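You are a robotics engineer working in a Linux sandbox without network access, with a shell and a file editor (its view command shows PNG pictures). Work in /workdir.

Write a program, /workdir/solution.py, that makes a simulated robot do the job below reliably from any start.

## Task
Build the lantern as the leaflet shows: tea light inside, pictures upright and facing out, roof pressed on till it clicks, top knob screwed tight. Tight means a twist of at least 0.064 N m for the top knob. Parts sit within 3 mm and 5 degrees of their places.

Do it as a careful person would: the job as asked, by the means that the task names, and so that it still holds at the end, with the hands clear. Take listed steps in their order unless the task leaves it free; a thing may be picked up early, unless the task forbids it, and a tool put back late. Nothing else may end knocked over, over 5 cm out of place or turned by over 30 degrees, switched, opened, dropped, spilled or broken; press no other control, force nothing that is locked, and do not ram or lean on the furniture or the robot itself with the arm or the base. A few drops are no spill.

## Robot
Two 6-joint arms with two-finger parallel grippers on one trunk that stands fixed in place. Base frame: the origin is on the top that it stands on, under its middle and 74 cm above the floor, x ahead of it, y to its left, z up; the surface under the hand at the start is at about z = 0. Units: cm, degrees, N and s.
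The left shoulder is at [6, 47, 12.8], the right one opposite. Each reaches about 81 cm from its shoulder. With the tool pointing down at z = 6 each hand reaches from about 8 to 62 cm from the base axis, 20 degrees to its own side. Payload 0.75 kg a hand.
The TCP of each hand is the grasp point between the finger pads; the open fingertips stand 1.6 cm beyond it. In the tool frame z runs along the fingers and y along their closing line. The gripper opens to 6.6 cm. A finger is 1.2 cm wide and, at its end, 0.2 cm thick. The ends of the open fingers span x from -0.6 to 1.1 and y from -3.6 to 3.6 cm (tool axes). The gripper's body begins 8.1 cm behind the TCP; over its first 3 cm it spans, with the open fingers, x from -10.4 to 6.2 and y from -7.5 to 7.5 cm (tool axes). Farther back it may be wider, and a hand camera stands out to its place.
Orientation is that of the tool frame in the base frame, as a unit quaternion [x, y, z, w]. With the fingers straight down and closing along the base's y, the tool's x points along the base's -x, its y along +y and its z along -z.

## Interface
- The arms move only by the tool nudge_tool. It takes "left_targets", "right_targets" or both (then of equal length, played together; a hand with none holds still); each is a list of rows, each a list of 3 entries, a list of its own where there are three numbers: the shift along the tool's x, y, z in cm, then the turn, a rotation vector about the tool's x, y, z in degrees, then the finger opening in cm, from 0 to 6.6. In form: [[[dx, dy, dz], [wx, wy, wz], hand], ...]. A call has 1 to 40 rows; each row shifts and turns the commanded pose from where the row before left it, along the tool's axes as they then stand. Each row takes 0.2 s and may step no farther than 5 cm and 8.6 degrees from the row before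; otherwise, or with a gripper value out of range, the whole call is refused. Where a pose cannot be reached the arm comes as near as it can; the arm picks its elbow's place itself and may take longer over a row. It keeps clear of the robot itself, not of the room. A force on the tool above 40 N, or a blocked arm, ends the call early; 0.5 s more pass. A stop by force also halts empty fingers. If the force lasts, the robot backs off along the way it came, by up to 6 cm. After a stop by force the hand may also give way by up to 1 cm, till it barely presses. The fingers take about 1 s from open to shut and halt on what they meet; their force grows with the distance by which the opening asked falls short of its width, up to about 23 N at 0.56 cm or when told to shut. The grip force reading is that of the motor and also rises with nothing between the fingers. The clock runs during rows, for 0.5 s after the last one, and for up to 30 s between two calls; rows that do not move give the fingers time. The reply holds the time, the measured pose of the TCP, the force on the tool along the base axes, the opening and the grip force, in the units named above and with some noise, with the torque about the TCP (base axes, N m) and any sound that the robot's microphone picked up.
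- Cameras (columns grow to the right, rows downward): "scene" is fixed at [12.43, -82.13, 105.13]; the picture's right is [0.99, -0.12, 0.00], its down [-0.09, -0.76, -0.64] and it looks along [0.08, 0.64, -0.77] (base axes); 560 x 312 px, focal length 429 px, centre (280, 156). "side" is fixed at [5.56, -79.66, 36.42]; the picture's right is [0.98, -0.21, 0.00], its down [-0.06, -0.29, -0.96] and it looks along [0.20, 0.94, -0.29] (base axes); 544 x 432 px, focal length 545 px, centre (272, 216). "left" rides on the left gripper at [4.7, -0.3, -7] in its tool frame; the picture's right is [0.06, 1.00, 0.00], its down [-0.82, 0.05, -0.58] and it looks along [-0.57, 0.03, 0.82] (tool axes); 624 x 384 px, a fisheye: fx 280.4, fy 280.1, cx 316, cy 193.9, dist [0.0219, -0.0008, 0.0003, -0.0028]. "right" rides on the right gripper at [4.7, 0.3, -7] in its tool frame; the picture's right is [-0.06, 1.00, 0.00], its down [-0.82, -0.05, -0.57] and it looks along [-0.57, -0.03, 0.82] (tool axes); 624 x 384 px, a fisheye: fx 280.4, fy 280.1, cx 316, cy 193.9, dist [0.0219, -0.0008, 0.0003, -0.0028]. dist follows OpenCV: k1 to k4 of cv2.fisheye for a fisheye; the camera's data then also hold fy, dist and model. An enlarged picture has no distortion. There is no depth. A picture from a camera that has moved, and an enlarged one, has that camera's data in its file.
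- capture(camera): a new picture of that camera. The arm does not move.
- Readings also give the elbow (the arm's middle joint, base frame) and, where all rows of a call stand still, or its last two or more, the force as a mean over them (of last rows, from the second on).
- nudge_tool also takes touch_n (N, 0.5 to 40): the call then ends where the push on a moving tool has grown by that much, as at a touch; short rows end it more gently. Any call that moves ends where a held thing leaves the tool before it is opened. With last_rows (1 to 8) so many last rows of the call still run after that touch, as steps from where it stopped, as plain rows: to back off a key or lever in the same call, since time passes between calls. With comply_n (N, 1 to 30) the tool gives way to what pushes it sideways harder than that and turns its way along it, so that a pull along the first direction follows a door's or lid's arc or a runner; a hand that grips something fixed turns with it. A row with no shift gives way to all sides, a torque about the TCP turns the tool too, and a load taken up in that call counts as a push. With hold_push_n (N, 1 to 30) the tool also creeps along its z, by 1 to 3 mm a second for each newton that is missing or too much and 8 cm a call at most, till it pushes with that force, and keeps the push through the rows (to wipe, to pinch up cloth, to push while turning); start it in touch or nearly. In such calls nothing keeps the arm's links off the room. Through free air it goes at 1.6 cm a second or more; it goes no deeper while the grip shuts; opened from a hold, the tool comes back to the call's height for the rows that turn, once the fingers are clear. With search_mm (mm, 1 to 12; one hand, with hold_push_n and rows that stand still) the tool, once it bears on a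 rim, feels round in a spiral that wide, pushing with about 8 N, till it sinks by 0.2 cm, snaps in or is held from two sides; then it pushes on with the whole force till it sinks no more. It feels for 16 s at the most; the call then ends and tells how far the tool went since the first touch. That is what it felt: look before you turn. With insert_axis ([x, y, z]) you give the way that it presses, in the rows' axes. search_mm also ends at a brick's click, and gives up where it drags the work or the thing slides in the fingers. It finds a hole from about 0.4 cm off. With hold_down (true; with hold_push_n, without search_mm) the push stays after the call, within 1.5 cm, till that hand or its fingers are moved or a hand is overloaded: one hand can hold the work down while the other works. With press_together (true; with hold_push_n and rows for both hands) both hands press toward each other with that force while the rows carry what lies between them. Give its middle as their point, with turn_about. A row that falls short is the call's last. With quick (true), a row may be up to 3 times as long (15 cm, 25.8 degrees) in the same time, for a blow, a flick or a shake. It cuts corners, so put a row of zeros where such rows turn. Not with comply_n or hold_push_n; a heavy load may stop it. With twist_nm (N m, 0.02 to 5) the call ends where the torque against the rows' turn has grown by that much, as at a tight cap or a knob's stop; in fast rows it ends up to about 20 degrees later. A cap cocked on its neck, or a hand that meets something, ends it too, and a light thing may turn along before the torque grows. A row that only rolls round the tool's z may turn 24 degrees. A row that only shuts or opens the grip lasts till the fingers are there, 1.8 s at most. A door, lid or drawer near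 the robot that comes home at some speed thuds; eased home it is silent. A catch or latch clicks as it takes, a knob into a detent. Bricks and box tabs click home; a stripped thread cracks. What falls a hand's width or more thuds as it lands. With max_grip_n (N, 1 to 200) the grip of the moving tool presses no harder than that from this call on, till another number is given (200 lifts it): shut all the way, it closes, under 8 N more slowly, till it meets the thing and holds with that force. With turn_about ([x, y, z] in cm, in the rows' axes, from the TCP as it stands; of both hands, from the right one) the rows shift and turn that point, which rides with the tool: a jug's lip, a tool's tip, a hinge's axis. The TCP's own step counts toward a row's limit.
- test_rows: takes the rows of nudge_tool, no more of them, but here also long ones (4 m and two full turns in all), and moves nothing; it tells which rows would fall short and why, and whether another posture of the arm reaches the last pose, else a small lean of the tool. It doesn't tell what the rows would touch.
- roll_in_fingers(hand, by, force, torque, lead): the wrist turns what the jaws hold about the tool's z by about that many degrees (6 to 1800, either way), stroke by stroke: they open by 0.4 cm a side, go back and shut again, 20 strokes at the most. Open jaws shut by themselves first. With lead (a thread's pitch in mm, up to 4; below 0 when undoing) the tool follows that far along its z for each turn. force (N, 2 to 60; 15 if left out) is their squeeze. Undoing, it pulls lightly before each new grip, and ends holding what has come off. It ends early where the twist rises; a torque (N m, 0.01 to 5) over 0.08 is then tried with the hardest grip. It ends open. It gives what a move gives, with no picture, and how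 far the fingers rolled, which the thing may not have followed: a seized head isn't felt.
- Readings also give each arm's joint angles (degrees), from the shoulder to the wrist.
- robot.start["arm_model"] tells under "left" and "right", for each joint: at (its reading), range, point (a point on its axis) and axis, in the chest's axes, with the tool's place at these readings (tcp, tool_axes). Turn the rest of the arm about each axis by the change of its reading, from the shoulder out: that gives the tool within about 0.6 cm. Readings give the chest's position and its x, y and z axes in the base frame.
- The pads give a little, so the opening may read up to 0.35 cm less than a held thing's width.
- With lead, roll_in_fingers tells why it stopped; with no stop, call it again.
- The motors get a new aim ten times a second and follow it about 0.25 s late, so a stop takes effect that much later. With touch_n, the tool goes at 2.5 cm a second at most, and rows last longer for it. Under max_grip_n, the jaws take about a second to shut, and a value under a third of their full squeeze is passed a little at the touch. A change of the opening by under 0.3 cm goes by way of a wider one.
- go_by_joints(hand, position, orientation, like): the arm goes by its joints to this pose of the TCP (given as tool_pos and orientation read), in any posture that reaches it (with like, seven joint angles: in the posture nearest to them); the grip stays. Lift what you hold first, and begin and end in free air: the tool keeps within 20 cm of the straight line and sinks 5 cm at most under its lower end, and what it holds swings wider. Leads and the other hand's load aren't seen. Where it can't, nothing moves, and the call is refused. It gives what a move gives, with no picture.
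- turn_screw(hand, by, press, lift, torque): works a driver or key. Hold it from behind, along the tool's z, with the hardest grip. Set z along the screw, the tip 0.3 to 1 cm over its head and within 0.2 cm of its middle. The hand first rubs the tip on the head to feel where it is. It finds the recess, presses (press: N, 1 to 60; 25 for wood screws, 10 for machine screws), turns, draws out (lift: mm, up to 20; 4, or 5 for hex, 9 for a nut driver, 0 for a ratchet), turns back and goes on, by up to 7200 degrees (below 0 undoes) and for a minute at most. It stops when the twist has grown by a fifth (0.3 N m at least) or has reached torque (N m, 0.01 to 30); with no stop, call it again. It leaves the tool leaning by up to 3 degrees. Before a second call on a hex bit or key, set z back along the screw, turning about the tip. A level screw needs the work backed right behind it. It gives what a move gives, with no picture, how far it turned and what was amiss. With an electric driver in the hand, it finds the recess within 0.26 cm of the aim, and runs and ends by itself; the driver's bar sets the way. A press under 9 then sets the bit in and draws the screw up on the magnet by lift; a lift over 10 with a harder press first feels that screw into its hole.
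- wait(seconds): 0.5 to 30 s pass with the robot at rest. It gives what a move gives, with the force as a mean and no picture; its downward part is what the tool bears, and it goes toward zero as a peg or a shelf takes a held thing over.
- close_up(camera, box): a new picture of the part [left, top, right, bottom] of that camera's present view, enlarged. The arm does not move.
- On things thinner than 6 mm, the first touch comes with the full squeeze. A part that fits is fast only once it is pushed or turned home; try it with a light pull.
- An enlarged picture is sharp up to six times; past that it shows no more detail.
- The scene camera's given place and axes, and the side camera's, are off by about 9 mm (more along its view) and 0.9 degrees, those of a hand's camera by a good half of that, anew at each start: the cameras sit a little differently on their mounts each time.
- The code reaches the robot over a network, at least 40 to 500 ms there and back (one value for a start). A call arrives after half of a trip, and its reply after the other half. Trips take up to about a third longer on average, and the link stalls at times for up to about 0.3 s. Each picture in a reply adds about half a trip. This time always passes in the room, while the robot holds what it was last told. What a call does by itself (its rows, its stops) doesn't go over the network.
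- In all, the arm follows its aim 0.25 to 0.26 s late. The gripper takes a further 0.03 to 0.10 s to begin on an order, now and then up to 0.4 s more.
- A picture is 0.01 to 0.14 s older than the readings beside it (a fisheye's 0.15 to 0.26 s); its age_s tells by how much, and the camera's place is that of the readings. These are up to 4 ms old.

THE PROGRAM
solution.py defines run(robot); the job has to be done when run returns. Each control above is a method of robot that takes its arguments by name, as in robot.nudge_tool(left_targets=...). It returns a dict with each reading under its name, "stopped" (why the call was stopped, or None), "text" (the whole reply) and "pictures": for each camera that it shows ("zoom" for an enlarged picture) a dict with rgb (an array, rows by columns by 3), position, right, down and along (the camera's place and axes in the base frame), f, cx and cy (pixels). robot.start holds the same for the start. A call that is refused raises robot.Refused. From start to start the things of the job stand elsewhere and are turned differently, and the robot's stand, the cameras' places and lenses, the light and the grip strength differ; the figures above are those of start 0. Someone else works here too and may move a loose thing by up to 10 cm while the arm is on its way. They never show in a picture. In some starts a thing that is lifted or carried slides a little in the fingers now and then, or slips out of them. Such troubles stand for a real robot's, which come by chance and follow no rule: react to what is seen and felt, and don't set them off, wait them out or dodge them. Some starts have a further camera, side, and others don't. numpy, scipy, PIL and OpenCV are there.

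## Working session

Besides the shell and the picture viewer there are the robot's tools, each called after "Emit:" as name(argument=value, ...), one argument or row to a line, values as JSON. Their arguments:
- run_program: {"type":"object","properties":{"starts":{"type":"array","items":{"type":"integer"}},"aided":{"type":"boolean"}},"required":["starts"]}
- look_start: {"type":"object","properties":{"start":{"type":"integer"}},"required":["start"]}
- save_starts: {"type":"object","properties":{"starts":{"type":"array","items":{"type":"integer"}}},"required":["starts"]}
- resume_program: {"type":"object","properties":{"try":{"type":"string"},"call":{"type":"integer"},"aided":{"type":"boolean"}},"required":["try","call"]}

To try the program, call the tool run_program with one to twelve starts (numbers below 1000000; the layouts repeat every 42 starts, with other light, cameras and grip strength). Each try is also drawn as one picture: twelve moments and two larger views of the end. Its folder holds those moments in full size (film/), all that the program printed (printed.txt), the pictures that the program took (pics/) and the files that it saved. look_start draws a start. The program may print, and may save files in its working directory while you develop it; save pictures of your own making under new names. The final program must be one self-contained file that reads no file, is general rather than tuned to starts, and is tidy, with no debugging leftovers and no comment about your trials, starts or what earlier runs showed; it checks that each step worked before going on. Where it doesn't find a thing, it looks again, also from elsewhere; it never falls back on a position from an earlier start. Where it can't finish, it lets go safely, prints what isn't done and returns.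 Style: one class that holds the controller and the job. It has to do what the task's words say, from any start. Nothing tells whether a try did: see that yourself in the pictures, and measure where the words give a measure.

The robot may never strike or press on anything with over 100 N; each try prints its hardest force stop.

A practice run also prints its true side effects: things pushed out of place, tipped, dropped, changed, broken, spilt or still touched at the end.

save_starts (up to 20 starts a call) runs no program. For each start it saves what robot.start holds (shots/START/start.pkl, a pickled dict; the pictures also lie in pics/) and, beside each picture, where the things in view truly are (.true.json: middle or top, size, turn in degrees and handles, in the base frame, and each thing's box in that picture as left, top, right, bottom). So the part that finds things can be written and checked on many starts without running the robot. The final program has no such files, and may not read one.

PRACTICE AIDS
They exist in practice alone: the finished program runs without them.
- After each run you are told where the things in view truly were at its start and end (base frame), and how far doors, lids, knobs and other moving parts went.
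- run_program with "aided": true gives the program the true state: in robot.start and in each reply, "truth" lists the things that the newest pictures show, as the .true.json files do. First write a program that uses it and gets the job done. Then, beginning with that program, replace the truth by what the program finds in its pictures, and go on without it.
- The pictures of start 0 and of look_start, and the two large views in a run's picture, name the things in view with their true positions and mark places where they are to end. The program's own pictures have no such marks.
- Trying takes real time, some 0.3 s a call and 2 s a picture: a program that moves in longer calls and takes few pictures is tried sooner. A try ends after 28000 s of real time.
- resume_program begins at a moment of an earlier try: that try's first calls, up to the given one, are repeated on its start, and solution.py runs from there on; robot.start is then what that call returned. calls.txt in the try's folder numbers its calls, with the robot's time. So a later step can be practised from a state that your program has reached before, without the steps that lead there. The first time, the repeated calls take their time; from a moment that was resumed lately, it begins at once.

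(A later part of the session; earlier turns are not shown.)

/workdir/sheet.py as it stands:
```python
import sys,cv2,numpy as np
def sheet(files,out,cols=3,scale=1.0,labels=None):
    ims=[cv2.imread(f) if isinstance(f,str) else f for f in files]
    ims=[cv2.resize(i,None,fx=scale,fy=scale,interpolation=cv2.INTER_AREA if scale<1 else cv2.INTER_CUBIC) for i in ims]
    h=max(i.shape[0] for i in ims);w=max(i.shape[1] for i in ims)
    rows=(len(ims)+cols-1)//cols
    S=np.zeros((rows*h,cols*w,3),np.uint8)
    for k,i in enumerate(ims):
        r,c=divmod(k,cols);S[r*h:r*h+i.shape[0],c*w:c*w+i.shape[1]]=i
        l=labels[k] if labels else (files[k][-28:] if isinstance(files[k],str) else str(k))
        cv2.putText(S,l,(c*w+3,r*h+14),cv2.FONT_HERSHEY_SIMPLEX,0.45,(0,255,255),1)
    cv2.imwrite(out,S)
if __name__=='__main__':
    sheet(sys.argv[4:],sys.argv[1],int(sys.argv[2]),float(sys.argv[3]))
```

View /workdir/tmp/a.png

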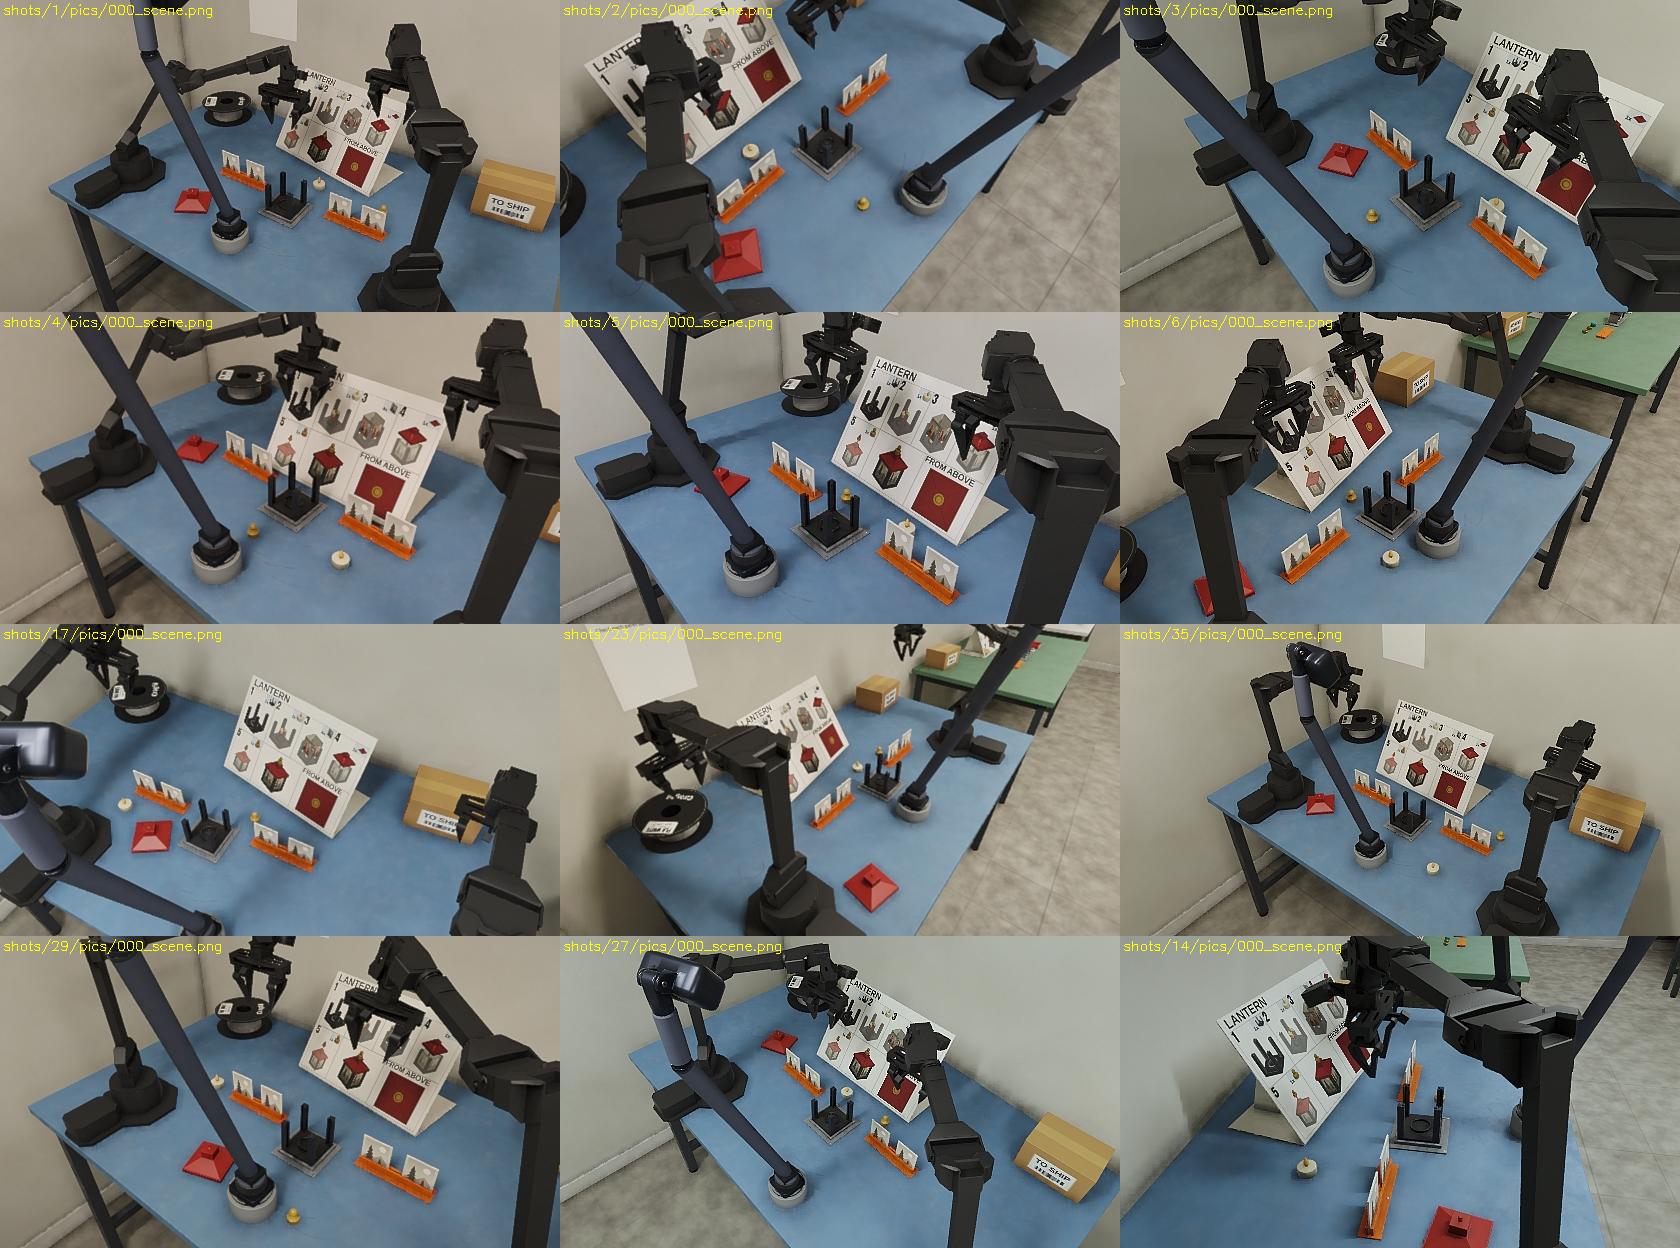

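View /workdir/tmp/b.png

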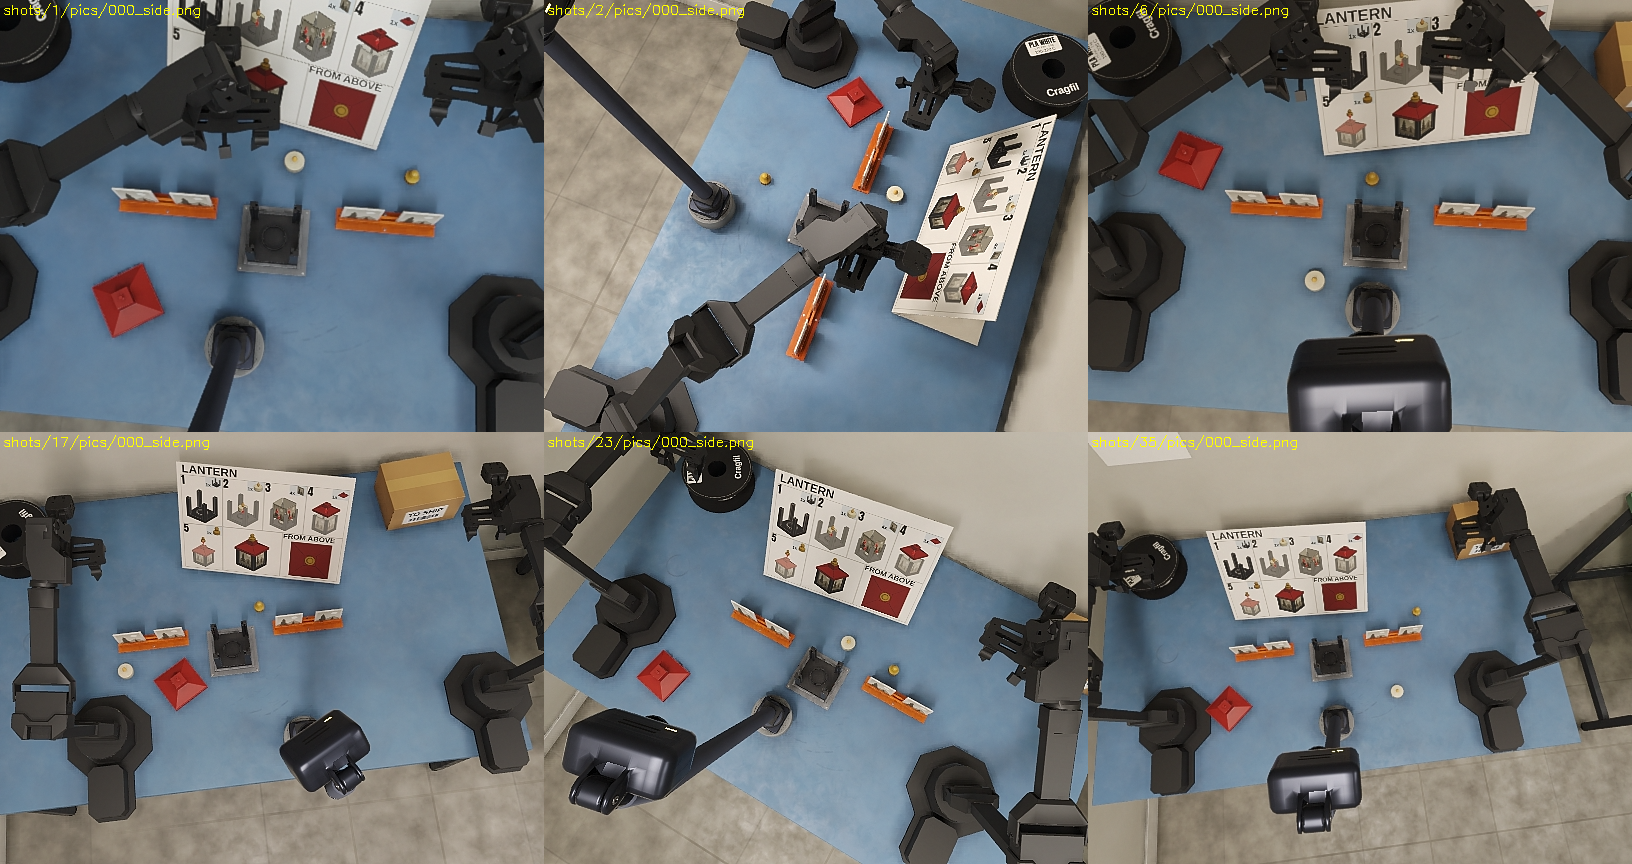

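```bash
cd /workdir; cat > solution.py <<'E'
import numpy as np, cv2, json
from scipy.spatial.transform import Rotation as Rot
def pose(r,h):
    return np.array(r[h+'_tool_pos'],float), Rot.from_quat(r[h+'_orientation'])
def down(yaw,tilt=0):
    return Rot.from_euler('z',yaw,degrees=True)*Rot.from_quat([0,1,0,0])*Rot.from_euler('y',tilt,degrees=True)
def run(robot):
    r=robot.start
    print(r.keys())
    cmd={h:pose(r,h) for h in('left','right')}
    def go(h,p,R,g=6.6,step=2.5):
        p0,R0=cmd[h]; p=np.array(p,float)
        rv=(R0.inv()*R).as_rotvec(degrees=True)
        n=int(max(1,np.ceil(np.linalg.norm(p-p0)/step),np.ceil(np.linalg.norm(rv)/6)))
        rows=[];Rc=R0
        for i in range(n):
            rows.append([list(Rc.inv().apply((p-p0)/n)),list(rv/n),g]); Rc=Rc*Rot.from_rotvec(rv/n,degrees=True)
        r=robot.nudge_tool(**{h+'_targets':rows})
        cmd[h]=(p,R)
        q,Q=pose(r,h)
        print(h,'cmd',p,'got',q,'rot err',(Q*R.inv()).as_rotvec(degrees=True).round(2),r['stopped'],list(r.get('pictures',{})),r['clock'])
        return r
    r=go('right',[30,-40,27],down(0))
    print(r['text']); print(r.keys())
    r=go('left',[36,-5,27],down(0,-25))
    print(r['text'])
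    r=robot.capture(camera='left'); print(r['text'])
    r=go('left',[36,-5,27],down(0,10))
    r=robot.capture(camera='left')
    r=go('left',[30,10,27],down(0,0))
    r=robot.capture(camera='side')
    r=robot.close_up(camera='side',box=[230,195,350,300]); print(r['text'], {k:v for k,v in r['pictures']['zoom'].items() if k!='rgb'}, r['pictures']['zoom']['rgb'].shape)
    r=robot.close_up(camera='side',box=[190,180,270,240])
    r=robot.close_up(camera='side',box=[300,360,356,415])
    r=robot.close_up(camera='side',box=[310,240,410,380])
    r=go('left',[24.5,0,17],down(0,0))
    r=robot.capture(camera='left')
    r=robot.close_up(camera='left',box=[200,0,430,200]); print({k:v for k,v in r['pictures']['zoom'].items() if k!='rgb'}, r['pictures']['zoom']['rgb'].shape)
    r=go('left',[19.6,33,17],down(0,0))
    r=robot.capture(camera='left')
E
```

```text
(no output)
```

Emit:
run_program(
  starts=[0],
  aided=true,
)

```text
start 0: the program ran to its end; ended at 12 s after 16 calls; force stops 0; side effects: none; picture: runs/003_start0/film.png
truly, at the start (base frame, cm): electric tea light middle [20.2, 13.3, 2.0], turned -21.0 degrees; picture panel middle [29.5, 25.0, 4.4], turned -90.0 degrees; picture panel middle [29.5, 15.0, 4.4], turned -90.0 degrees; picture panel middle [29.5, -15.0, 4.4], turned -90.0 degrees; picture panel middle [29.5, -25.0, 4.4], turned -90.0 degrees; lantern roof middle [19.6, 35.7, 2.8], turned -87.0 degrees; top knob middle [21.4, -32.0, 1.7], turned -175.0 degrees; lantern frame middle [24.5, 0.0, 5.1], turned -90.0 degrees; leaflet middle [56.3, -7.1, 13.3], turned -93.0 degrees
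truly, at the end (base frame, cm): electric tea light middle [20.2, 13.3, 2.0], turned -21.0 degrees; picture panel middle [29.5, 25.0, 4.4], turned -90.0 degrees; picture panel middle [29.5, 15.0, 4.4], turned -90.0 degrees; picture panel middle [29.5, -15.0, 4.4], turned -90.0 degrees; picture panel middle [29.5, -25.0, 4.4], turned -90.0 degrees; lantern roof middle [19.6, 35.7, 2.8], turned -87.0 degrees; top knob middle [21.4, -32.0, 1.7], turned -175.0 degrees; stock carton middle [61.5, -54.0, 5.5], turned -85.0 degrees; filament spool middle [61.5, 54.0, 3.3], turned 36.0 degrees; lantern frame middle [24.5, 0.0, 5.1], turned -90.0 degrees
joints allow a turn about the tool's z of: [150.0, -190.0]
chest position: [0.01, 0.0, 12.77]
chest axes: [[1.0, 0.0, 0.0], [0.0, 1.0, 0.0], [0.0, 0.0, 1.0]]
dict_keys(['stopped', 'text', 'clock', 'left_tool_pos', 'left_orientation', 'left_wrist_force', 'left_wrist_torque', 'left_opening', 'left_finger_force', 'left_joint angles', 'left_elbow', 'right_tool_pos', 'right_orientation', 'right_wrist_force', 'right_wrist_torque', 'right_opening', 'right_finger_force', 'right_joint angles', 'right_elbow', "right joints allow a turn about the tool's z of", 'chest position', 'chest axes', 'truth', 'pictures'])
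left cmd [36. -5. 27.] got [34.78  3.16 26.03] rot err [ 0.61 15.02 -0.1 ] None [] 3.3
clock: 3.3
left_tool_pos: [34.78, 3.16, 26.03]
left_orientation: [0.002, 0.996, 0.005, 0.087]
left_wrist_force: [2.4, -3.8, 1.1]
left_wrist_torque: [0.17, 0.18, 0.01]
left_opening: 6.6
left_finger_force: 0.0
left_joint angles: [60.1, 43.4, 0.0, 16.3, -9.9, 115.5, 55.1]
left_elbow: [18.34, 25.19, 30.44]
left hand out of reach, approached as far as the arm can: row 3 (row 3: the arm is stretched; short by 1.4 cm and 2.0 degrees)
right_tool_pos: [30.11, -39.63, 27.11]
right_orientation: [0.0, 1.0, 0.001, -0.002]
right_wrist_force: [5.4, 1.9, 3.7]
right_wrist_torque: [-0.06, 0.07, 0.01]
right_opening: 6.59
right_finger_force: 0.0
right_joint angles: [16.8, -19.6, 0.0, 101.9, 0.2, 97.9, 16.8]
right_elbow: [1.86, -48.22, 42.9]
left joints allow a turn about the tool's z of: [230.0, -120.0]
chest position: [0.01, 0.0, 12.77]
chest axes: [[1.0, 0.0, 0.0], [0.0, 1.0, 0.0], [0.0, 0.0, 1.0]]
taken
left cmd [36. -5. 27.] got [34.73  3.05 25.11] rot err [  1.1  -18.6   -0.67] None [] 4.2
left cmd [30. 10. 27.] got [29.04 18.27 23.93] rot err [  0.35 -18.76  -0.46] None [] 6.3
4.11 times; it has an f, cx and cy of its own {'position': array([  5.56, -79.66,  36.42]), 'right': array([ 0.9778, -0.2095,  0.    ]), 'down': array([-0.0613, -0.2863, -0.9562]), 'along': array([ 0.2003,  0.935 , -0.2928]), 'f': 2241.9, 'cx': 197.9, 'cy': 86.4, 'age_s': 0.045} (432, 544, 3)
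left cmd [24.5  0.  17. ] got [26.9   8.74 13.03] rot err [  0.58 -19.    -0.23] None [] 8.6
{'position': array([20.15,  8.43, 18.13]), 'right': array([-0.0542,  0.9985, -0.0098]), 'down': array([0.5853, 0.0397, 0.8099]), 'along': array([ 0.809 ,  0.0381, -0.5865]), 'f': 601.6, 'cx': 315.0, 'cy': 568.6, 'age_s': 0.178} (624, 624, 3)
left cmd [19.6 33.  17. ] got [22.94 41.46 11.53] rot err [ -0.58 -19.7   -0.23] None [] 12.1
```

```bash
cd /workdir; ls runs/003_start0 runs/003_start0/*/; cat runs/003_start0/calls.txt; cat runs/003_start0/printed.txt | head -40; python3 sheet.py tmp/a.png 3 1 runs/003_start0/pics/*.png
```

```text
runs/003_start0:
calls.txt
film
film.png
pics
printed.txt
solution.py

runs/003_start0/film/:
00_0s.png
01_0s.png
02_6s.png
03_6s.png
04_6s.png
05_6s.png
06_12s.png
07_12s.png
08_12s.png
09_12s.png
10_12s.png
11_12s.png

runs/003_start0/pics/:
000_left.json
000_left.png
000_right.json
000_right.png
000_scene.json
000_scene.png
000_side.json
000_side.png
003_left.json
003_left.png
005_left.json
005_left.png
008_side.json
008_side.png
009_zoom.json
009_zoom.png
010_zoom.json
010_zoom.png
011_zoom.json
011_zoom.png
012_zoom.json
012_zoom.png
014_left.json
014_left.png
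015_zoom.json
015_zoom.png
018_left.json
018_left.png
1 1.6 s nudge_tool
2 3.3 s nudge_tool
3 3.4 s capture
4 4.2 s nudge_tool
5 4.2 s capture
6 6.3 s nudge_tool
7 6.3 s capture
8 6.4 s close_up
9 6.5 s close_up
10 6.5 s close_up
11 6.6 s close_up
12 8.6 s nudge_tool
13 8.7 s capture
14 8.7 s close_up
15 12.1 s nudge_tool
16 12.2 s capture
dict_keys(['stopped', 'text', 'clock', 'left_tool_pos', 'left_orientation', 'left_wrist_force', 'left_wrist_torque', 'left_opening', 'left_finger_force', 'left_joint angles', 'left_elbow', 'right_tool_pos', 'right_orientation', 'right_wrist_force', 'right_wrist_torque', 'right_opening', 'right_finger_force', 'right_joint angles', 'right_elbow', 'chest position', 'chest axes', 'truth', 'pictures', 'arm_model'])
right cmd [ 30. -40.  27.] got [ 30.25 -39.62  27.15] rot err [ 0.11  0.11 -0.34] None [] 1.6
clock: 1.6
left_tool_pos: [34.07, 9.04, 25.58]
left_orientation: [0.003, 1.0, 0.007, -0.005]
left_wrist_force: [6.6, -8.4, 5.4]
left_wrist_torque: [0.21, 0.18, -0.01]
left_opening: 6.6
left_finger_force: 0.0
left_joint angles: [53.5, 26.8, 0.0, 46.5, 0.0, 107.8, 53.2]
left_elbow: [17.22, 31.91, 37.05]
right_tool_pos: [30.25, -39.62, 27.15]
right_orientation: [0.003, 1.0, 0.001, -0.001]
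right_wrist_force: [5.7, 2.1, 3.7]
right_wrist_torque: [0.03, -0.03, -0.02]
right_opening: 6.59
right_finger_force: 0.1
right_joint angles: [16.8, -19.4, 0.0, 101.7, 0.2, 97.9, 17.1]
right_elbow: [1.87, -48.08, 43.0]
right joints allow a turn about the tool's z of: [150.0, -190.0]
chest position: [0.01, 0.0, 12.77]
chest axes: [[1.0, 0.0, 0.0], [0.0, 1.0, 0.0], [0.0, 0.0, 1.0]]
dict_keys(['stopped', 'text', 'clock', 'left_tool_pos', 'left_orientation', 'left_wrist_force', 'left_wrist_torque', 'left_opening', 'left_finger_force', 'left_joint angles', 'left_elbow', 'right_tool_pos', 'right_orientation', 'right_wrist_force', 'right_wrist_torque', 'right_opening', 'right_finger_force', 'right_joint angles', 'right_elbow', "right joints allow a turn about the tool's z of", 'chest position', 'chest axes', 'truth', 'pictures'])
left cmd [36. -5. 27.] got [34.78  3.16 26.03] rot err [ 0.61 15.02 -0.1 ] None [] 3.3
clock: 3.3
left_tool_pos: [34.78, 3.16, 26.03]
left_orientation: [0.002, 0.996, 0.005, 0.087]
left_wrist_force: [2.4, -3.8, 1.1]
left_wrist_torque: [0.17, 0.18, 0.01]
left_opening: 6.6
left_finger_force: 0.0
left_joint angles: [60.1, 43.4, 0.0, 16.3, -9.9, 115.5, 55.1]
left_elbow: [18.34, 25.19, 30.44]
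left hand out of reach, approached as far as the arm can: row 3 (row 3: the arm is stretched; short by 1.4 cm and 2.0 degrees)
right_tool_pos: [30.11, -39.63, 27.11]
right_orientation: [0.0, 1.0, 0.001, -0.002]
right_wrist_force: [5.4, 1.9, 3.7]
right_wrist_torque: [-0.06, 0.07, 0.01]
right_opening: 6.59
right_finger_force: 0.0
```

View /workdir/tmp/a.png

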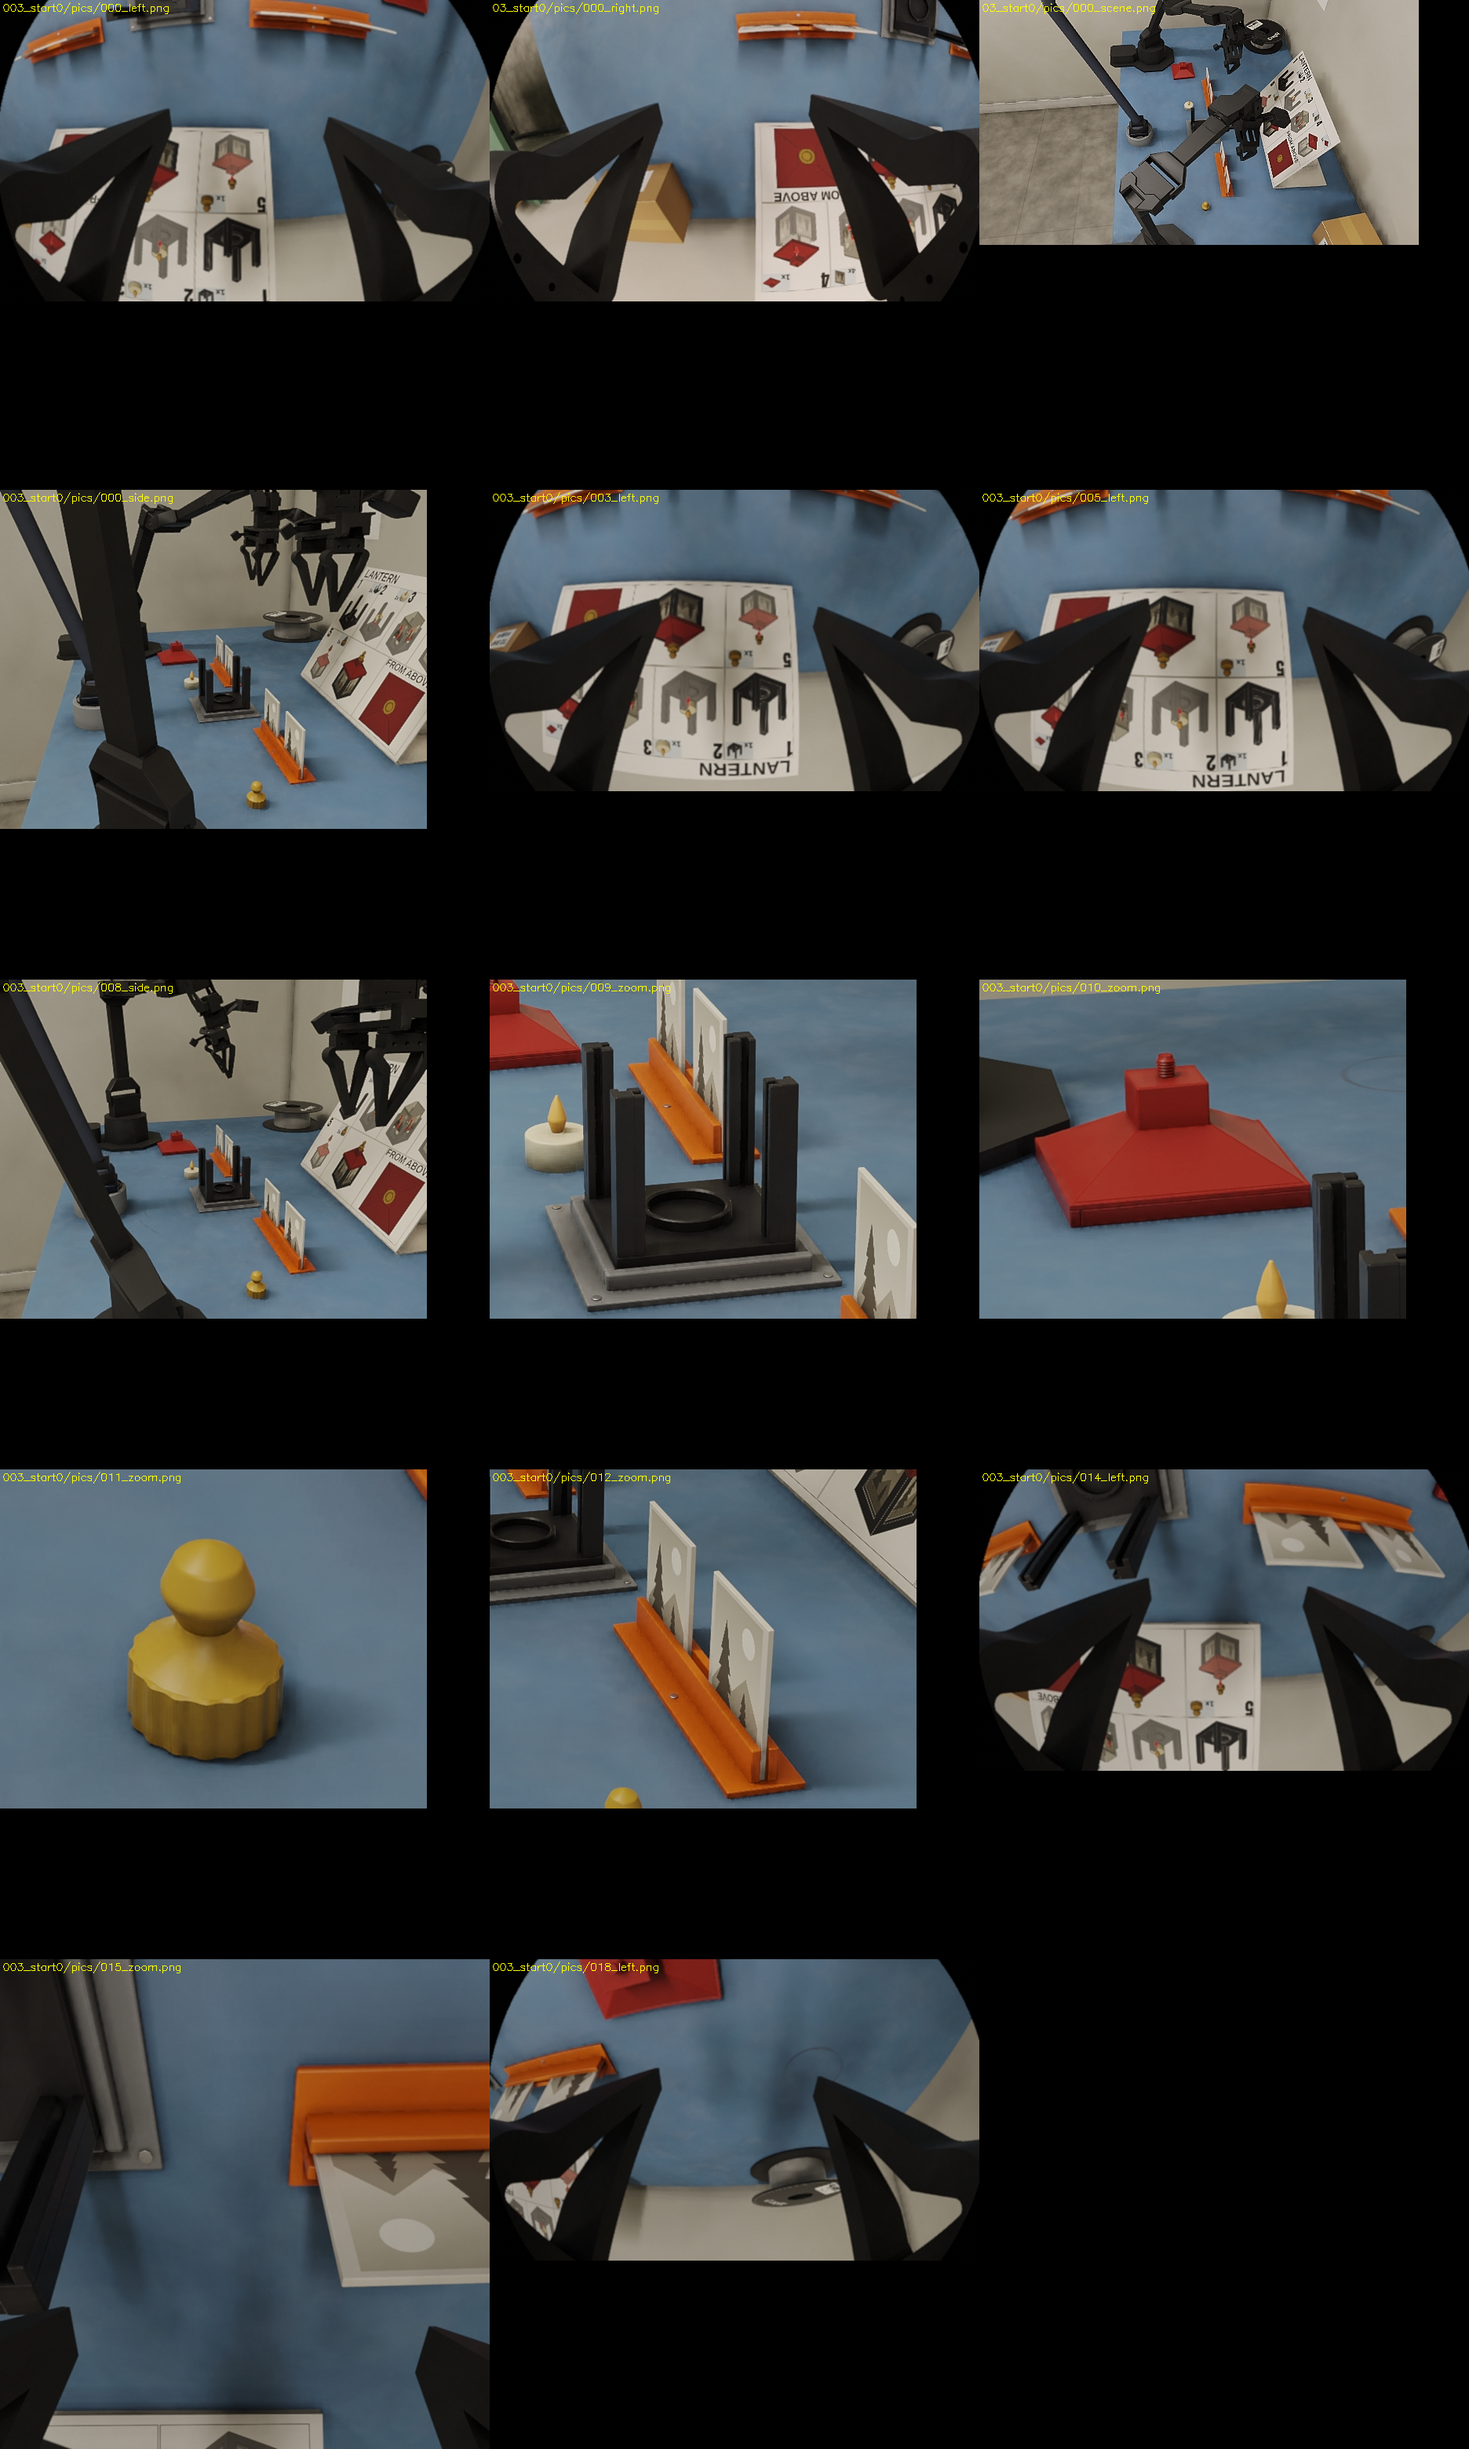

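View /workdir/runs/003_start0/film.png

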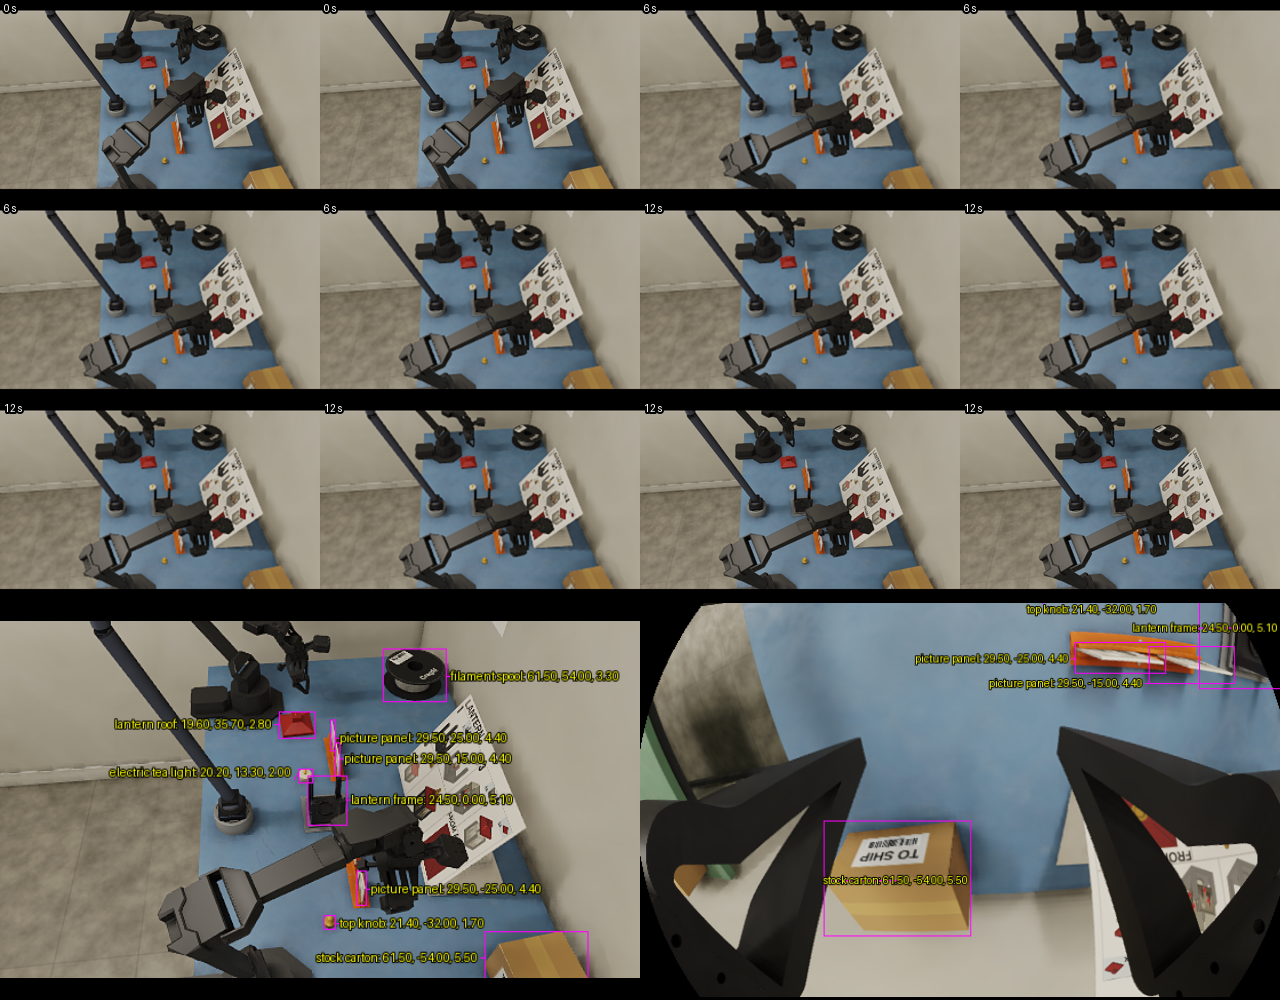

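```bash
cd /workdir; cat > kin.py <<'E'
import numpy as np
from scipy.spatial.transform import Rotation as Rot
class Kin:
    def __init__(s,m,chest):
        idx=[0,1,3,4,5,6]
        s.at=np.array(m['at'])[idx]; s.rng=np.array(m['range'])[idx]
        s.pt=np.array(m['point'])[idx]+chest; s.ax=np.array(m['axis'])[idx]; s.ax/=np.linalg.norm(s.ax,axis=1)[:,None]
        s.tcp=np.array(m['tcp'])+chest; s.R=Rot.from_matrix(np.array(m['tool_axes']).T).as_matrix()
    def fk(s,q):
        R=np.eye(3);t=np.zeros(3);P=[];A=[]
        for i in range(6):
            P.append(R@s.pt[i]+t);A.append(R@s.ax[i])
            Ri=Rot.from_rotvec(s.ax[i]*np.radians(q[i]-s.at[i])).as_matrix()
            t=R@(s.pt[i]-Ri@s.pt[i])+t;R=R@Ri
        return R@s.tcp+t,R@s.R,np.array(P),np.array(A)
if __name__=='__main__':
    import pickle
    d=pickle.load(open('shots/0/start.pkl','rb'))
    for h in('left','right'):
        k=Kin(d['arm_model'][h],np.array(d['chest position']))
        for q in ([0]*6,[0,0,90,0,0,0],[10,0,90,0,0,0],[0,10,90,0,90,0],[0,0,90,10,90,0],[0,0,90,0,90,10]):
            p,R,P,A=k.fk(np.array(q,float)); print(h,q,p.round(2),R.round(2).tolist(),P.round(1).tolist(),A.round(2).tolist())
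E
python3 kin.py
cat > solution.py <<'E'
import numpy as np, cv2, json
from scipy.spatial.transform import Rotation as Rot
def pose(r,h):
    return np.array(r[h+'_tool_pos'],float), Rot.from_quat(r[h+'_orientation'])
def down(yaw,tilt=0):
    return Rot.from_euler('z',yaw,degrees=True)*Rot.from_quat([0,1,0,0])*Rot.from_euler('y',tilt,degrees=True)
def run(robot):
    r=robot.start
    cmd={h:pose(r,h) for h in('left','right')}
    def go(h,p,R,g=6.6,step=2.5,still=0):
        p0,R0=cmd[h]; p=np.array(p,float)
        rv=(R0.inv()*R).as_rotvec(degrees=True)
        n=int(max(1,np.ceil(np.linalg.norm(p-p0)/step),np.ceil(np.linalg.norm(rv)/6)))
        rows=[];Rc=R0
        for i in range(n):
            rows.append([list(Rc.inv().apply((p-p0)/n)),list(rv/n),g]); Rc=Rc*Rot.from_rotvec(rv/n,degrees=True)
        rows+=[[[0,0,0],[0,0,0],g]]*still
        r=robot.nudge_tool(**{h+'_targets':rows})
        cmd[h]=(p,R)
        q,Q=pose(r,h)
        print(h,'cmd',p.round(2),'err',(q-p).round(2),'rot err',(Q*R.inv()).as_rotvec(degrees=True).round(1),r['stopped'],r['clock'],r[h+'_wrist_force'],r[h+'_joint angles'])
        return r
    r=go('right',[30,-40,27],down(0))
    p=np.array([24.5,3,19.])
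    r=go('left',p,down(0))
    for i in range(3): r=go('left',p,down(0))
    r=robot.wait(seconds=2); print(r['left_tool_pos'])
    for ax in range(3):
        for s in [1]*6+[-1]*6:
            p=p.copy(); p[ax]+=0.1*s
            r=go('left',p,down(0))
    for i in range(3):
        r=go('left',p+[0,0,3],down(0)); r=go('left',p,down(0))
        r=go('left',p+[2,0,0],down(0)); r=go('left',p,down(0))
E
```

```text
left [0, 0, 0, 0, 0, 0] [11.95 47.   92.75] [[1.0, 0.0, -0.0], [-0.0, 1.0, -0.0], [0.0, 0.0, 1.0]] [[6.0, 47.0, 8.0], [6.0, 47.0, 12.8], [12.0, 47.0, 42.8], [12.0, 47.0, 62.8], [12.0, 47.0, 72.8], [12.0, 47.0, 83.3]] [[0.0, 0.0, -1.0], [0.0, 1.0, 0.0], [0.0, 1.0, 0.0], [-0.0, 0.0, -1.0], [0.0, 1.0, -0.0], [-0.0, -0.0, -1.0]]
left [0, 0, 90, 0, 0, 0] [61.94 47.   42.8 ] [[0.0, 0.0, 1.0], [-0.0, 1.0, -0.0], [-1.0, -0.0, 0.0]] [[6.0, 47.0, 8.0], [6.0, 47.0, 12.8], [12.0, 47.0, 42.8], [32.0, 47.0, 42.8], [42.0, 47.0, 42.8], [52.4, 47.0, 42.8]] [[0.0, 0.0, -1.0], [0.0, 1.0, 0.0], [0.0, 1.0, 0.0], [-1.0, 0.0, 0.0], [0.0, 1.0, 0.0], [-1.0, 0.0, 0.0]]
left [10, 0, 90, 0, 0, 0] [61.09 37.29 42.8 ] [[0.0, 0.17, 0.98], [-0.0, 0.98, -0.17], [-1.0, -0.0, 0.0]] [[6.0, 47.0, 8.0], [6.0, 47.0, 12.8], [11.9, 46.0, 42.8], [31.6, 42.5, 42.8], [41.4, 40.8, 42.8], [51.7, 38.9, 42.8]] [[0.0, 0.0, -1.0], [0.17, 0.98, 0.0], [0.17, 0.98, 0.0], [-0.98, 0.17, 0.0], [0.17, 0.98, 0.0], [-0.98, 0.17, 0.0]]
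left [0, 10, 90, 0, 90, 0] [43.17 47.   16.4 ] [[-0.98, -0.0, -0.17], [-0.0, 1.0, 0.0], [0.17, 0.0, -0.98]] [[6.0, 47.0, 8.0], [6.0, 47.0, 12.8], [17.1, 47.0, 41.3], [36.8, 47.0, 37.8], [46.6, 47.0, 36.1], [44.8, 47.0, 25.8]] [[0.0, 0.0, -1.0], [0.0, 1.0, 0.0], [0.0, 1.0, 0.0], [-0.98, 0.0, 0.17], [0.0, 1.0, 0.0], [0.17, -0.0, 0.98]]
left [0, 0, 90, 10, 90, 0] [41.97 43.53 23.1 ] [[-1.0, -0.0, 0.0], [-0.0, 0.98, -0.17], [-0.0, -0.17, -0.98]] [[6.0, 47.0, 8.0], [6.0, 47.0, 12.8], [12.0, 47.0, 42.8], [32.0, 47.0, 42.8], [42.0, 47.0, 42.8], [42.0, 45.2, 32.5]] [[0.0, 0.0, -1.0], [0.0, 1.0, 0.0], [0.0, 1.0, 0.0], [-1.0, 0.0, 0.0], [0.0, 0.98, -0.17], [0.0, 0.17, 0.98]]
left [0, 0, 90, 0, 90, 10] [41.97 47.   22.8 ] [[-0.98, -0.17, 0.0], [-0.17, 0.98, 0.0], [-0.0, 0.0, -1.0]] [[6.0, 47.0, 8.0], [6.0, 47.0, 12.8], [12.0, 47.0, 42.8], [32.0, 47.0, 42.8], [42.0, 47.0, 42.8], [42.0, 47.0, 32.3]] [[0.0, 0.0, -1.0], [0.0, 1.0, 0.0], [0.0, 1.0, 0.0], [-1.0, 0.0, 0.0], [0.0, 1.0, 0.0], [0.0, -0.0, 1.0]]
right [0, 0, 0, 0, 0, 0] [ 11.95 -47.    92.75] [[1.0, -0.0, -0.0], [0.0, 1.0, 0.0], [0.0, -0.0, 1.0]] [[6.0, -47.0, 8.0], [6.0, -47.0, 12.8], [12.0, -47.0, 42.8], [12.0, -47.0, 62.8], [12.0, -47.0, 72.8], [12.0, -47.0, 83.2]] [[0.0, 0.0, 1.0], [0.0, 1.0, 0.0], [0.0, 1.0, -0.0], [0.0, 0.0, 1.0], [0.0, 1.0, -0.0], [0.0, 0.0, 1.0]]
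right [0, 0, 90, 0, 0, 0] [ 61.94 -47.    42.78] [[0.0, -0.0, 1.0], [0.0, 1.0, 0.0], [-1.0, 0.0, 0.0]] [[6.0, -47.0, 8.0], [6.0, -47.0, 12.8], [12.0, -47.0, 42.8], [32.0, -47.0, 42.8], [42.0, -47.0, 42.8], [52.4, -47.0, 42.8]] [[0.0, 0.0, 1.0], [0.0, 1.0, 0.0], [0.0, 1.0, -0.0], [1.0, -0.0, -0.0], [0.0, 1.0, 0.0], [1.0, 0.0, -0.0]]
right [10, 0, 90, 0, 0, 0] [ 61.09 -37.29  42.78] [[0.0, -0.17, 0.98], [0.0, 0.98, 0.17], [-1.0, 0.0, 0.0]] [[6.0, -47.0, 8.0], [6.0, -47.0, 12.8], [11.9, -46.0, 42.8], [31.6, -42.5, 42.8], [41.4, -40.8, 42.8], [51.7, -38.9, 42.8]] [[0.0, 0.0, 1.0], [-0.17, 0.98, 0.0], [-0.17, 0.98, -0.0], [0.98, 0.17, -0.0], [-0.17, 0.98, 0.0], [0.98, 0.17, -0.0]]
right [0, 10, 90, 0, 90, 0] [ 43.17 -47.    16.4 ] [[-0.98, 0.0, -0.17], [0.0, 1.0, 0.0], [0.17, -0.0, -0.98]] [[6.0, -47.0, 8.0], [6.0, -47.0, 12.8], [17.1, -47.0, 41.3], [36.8, -47.0, 37.8], [46.6, -47.0, 36.1], [44.8, -47.0, 25.8]] [[0.0, 0.0, 1.0], [0.0, 1.0, 0.0], [0.0, 1.0, 0.0], [0.98, -0.0, -0.17], [0.0, 1.0, 0.0], [-0.17, 0.0, -0.98]]
right [0, 0, 90, 10, 90, 0] [ 41.98 -43.53  23.11] [[-1.0, 0.0, 0.0], [0.0, 0.98, 0.17], [-0.0, 0.17, -0.98]] [[6.0, -47.0, 8.0], [6.0, -47.0, 12.8], [12.0, -47.0, 42.8], [32.0, -47.0, 42.8], [42.0, -47.0, 42.8], [42.0, -45.2, 32.5]] [[0.0, 0.0, 1.0], [0.0, 1.0, 0.0], [0.0, 1.0, -0.0], [1.0, -0.0, -0.0], [0.0, 0.98, 0.17], [-0.0, 0.17, -0.98]]
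right [0, 0, 90, 0, 90, 10] [ 41.98 -47.    22.8 ] [[-0.98, 0.17, 0.0], [0.17, 0.98, -0.0], [-0.0, 0.0, -1.0]] [[6.0, -47.0, 8.0], [6.0, -47.0, 12.8], [12.0, -47.0, 42.8], [32.0, -47.0, 42.8], [42.0, -47.0, 42.8], [42.0, -47.0, 32.3]] [[0.0, 0.0, 1.0], [0.0, 1.0, 0.0], [0.0, 1.0, -0.0], [1.0, -0.0, -0.0], [0.0, 1.0, 0.0], [-0.0, 0.0, -1.0]]
```

Emit:
run_program(
  starts=[0],
)

```text
start 0: the program ran to its end; ended at 46 s after 54 calls; force stops 0; side effects: none; picture: runs/004_start0/film.png
truly, at the start (base frame, cm): electric tea light middle [20.2, 13.3, 2.0], turned -21.0 degrees; picture panel middle [29.5, 25.0, 4.4], turned -90.0 degrees; picture panel middle [29.5, 15.0, 4.4], turned -90.0 degrees; picture panel middle [29.5, -15.0, 4.4], turned -90.0 degrees; picture panel middle [29.5, -25.0, 4.4], turned -90.0 degrees; lantern roof middle [19.6, 35.7, 2.8], turned -87.0 degrees; top knob middle [21.4, -32.0, 1.7], turned -175.0 degrees; lantern frame middle [24.5, 0.0, 5.1], turned -90.0 degrees; leaflet middle [56.3, -7.1, 13.3], turned -93.0 degrees
truly, at the end (base frame, cm): electric tea light middle [20.2, 13.3, 2.0], turned -21.0 degrees; picture panel middle [29.5, 25.0, 4.4], turned -90.0 degrees; picture panel middle [29.5, 15.0, 4.4], turned -90.0 degrees; picture panel middle [29.5, -15.0, 4.4], turned -90.0 degrees; picture panel middle [29.5, -25.0, 4.4], turned -90.0 degrees; lantern roof middle [19.6, 35.7, 2.8], turned -87.0 degrees; top knob middle [21.4, -32.0, 1.7], turned -175.0 degrees; lantern frame middle [24.5, 0.0, 5.1], turned -90.0 degrees; leaflet middle [56.3, -7.1, 13.3], turned -93.0 degrees; stock carton middle [61.5, -54.0, 5.5], turned -85.0 degrees
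.5, 5.9, -2.9] [67.1, 24.1, 0.0, 62.4, -0.1, 93.7, 67.1]
left cmd [24.5  3.  19.4] err [0.02 0.16 0.24] rot err [ 0.1 -0.1  0. ] None 32.4 [-2.0, 3.2, -0.1] [67.1, 24.1, 0.0, 62.4, -0.1, 93.7, 67.1]
left cmd [24.5  3.  19.3] err [0.03 0.13 0.34] rot err [ 0.  -0.1  0. ] None 33.1 [-0.6, -0.6, 2.1] [67.1, 24.1, 0.0, 62.4, -0.1, 93.6, 67.1]
left cmd [24.5  3.  19.2] err [0.05 0.08 0.36] rot err [-0.1 -0.2  0. ] None 33.9 [2.4, -4.6, 4.2] [67.1, 24.1, 0.0, 62.5, -0.1, 93.3, 67.1]
left cmd [24.5  3.  19.1] err [0.06 0.09 0.26] rot err [ 0.  -0.1  0. ] None 34.6 [2.3, -5.2, 4.1] [67.1, 24.1, 0.0, 62.8, -0.1, 93.0, 67.1]
left cmd [24.5  3.  19. ] err [0.06 0.08 0.34] rot err [ 0.  -0.1  0. ] None 35.4 [1.0, -2.5, 4.0] [67.1, 24.1, 0.0, 62.9, -0.1, 92.9, 67.1]
left cmd [24.5  3.  22. ] err [-0.05  0.26  0.16] rot err [ 0.  -0.2 -0.1] None 36.3 [-3.7, 12.6, -5.9] [67.2, 24.3, 0.0, 57.1, -0.1, 98.5, 67.0]
left cmd [24.5  3.  19. ] err [0.07 0.04 0.04] rot err [0.2 0.  0. ] None 37.3 [3.1, -6.7, 4.4] [67.1, 24.4, 0.0, 63.0, -0.1, 92.8, 67.1]
left cmd [26.5  3.  19. ] err [-0.14  0.21  0.1 ] rot err [ 0.  -0.1  0.2] None 38.0 [-5.2, 11.6, -4.7] [65.1, 25.5, 0.0, 61.1, -0.1, 93.3, 65.2]
left cmd [24.5  3.  19. ] err [-0.2  -0.03 -0.68] rot err [ 1.   0.3 -0.2] None 38.8 [5.6, -13.8, 3.4] [67.5, 24.9, 0.0, 63.5, -0.1, 92.6, 67.2]
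left cmd [24.5  3.  22. ] err [-0.27  0.12 -0.69] rot err [ 0.6  0.1 -0.2] None 39.8 [-2.5, 5.2, -5.1] [67.5, 24.8, 0.0, 58.1, -0.1, 97.8, 67.2]
left cmd [24.5  3.  19. ] err [-0.17 -0.11 -0.42] rot err [ 0.6  0.1 -0.2] None 40.7 [4.0, -9.8, 3.2] [67.5, 24.8, 0.0, 63.3, -0.1, 92.5, 67.3]
left cmd [26.5  3.  19. ] err [-0.21  0.2   0.04] rot err [-0.1 -0.2  0.2] None 41.5 [-4.5, 11.4, -3.4] [65.2, 25.5, 0.0, 61.4, -0.1, 93.1, 65.3]
left cmd [24.5  3.  19. ] err [-0.04 -0.14 -0.85] rot err [ 1.   0.3 -0.2] None 42.2 [5.5, -15.0, 4.1] [67.3, 25.4, 0.0, 63.2, -0.1, 92.5, 67.1]
left cmd [24.5  3.  22. ] err [-0.09 -0.07 -0.02] rot err [ 0.1 -0.1 -0.1] None 43.2 [-4.7, 9.9, -6.0] [67.4, 25.1, 0.0, 56.3, -0.1, 98.7, 67.2]
left cmd [24.5  3.  19. ] err [-0.01 -0.23 -0.35] rot err [ 0.5  0.1 -0.1] None 44.1 [4.9, -10.1, 3.6] [67.3, 25.2, 0.0, 62.5, -0.1, 92.8, 67.2]
left cmd [26.5  3.  19. ] err [-0.08 -0.02  0.03] rot err [ 0.  -0.1  0.2] None 44.9 [-4.9, 11.7, -5.6] [65.1, 26.2, 0.0, 60.2, -0.1, 93.7, 65.3]
left cmd [24.5  3.  19. ] err [-0.01 -0.28 -0.7 ] rot err [ 1.   0.3 -0.3] None 45.6 [5.3, -14.7, 4.0] [67.4, 25.7, 0.0, 62.4, -0.1, 93.0, 67.1]
```

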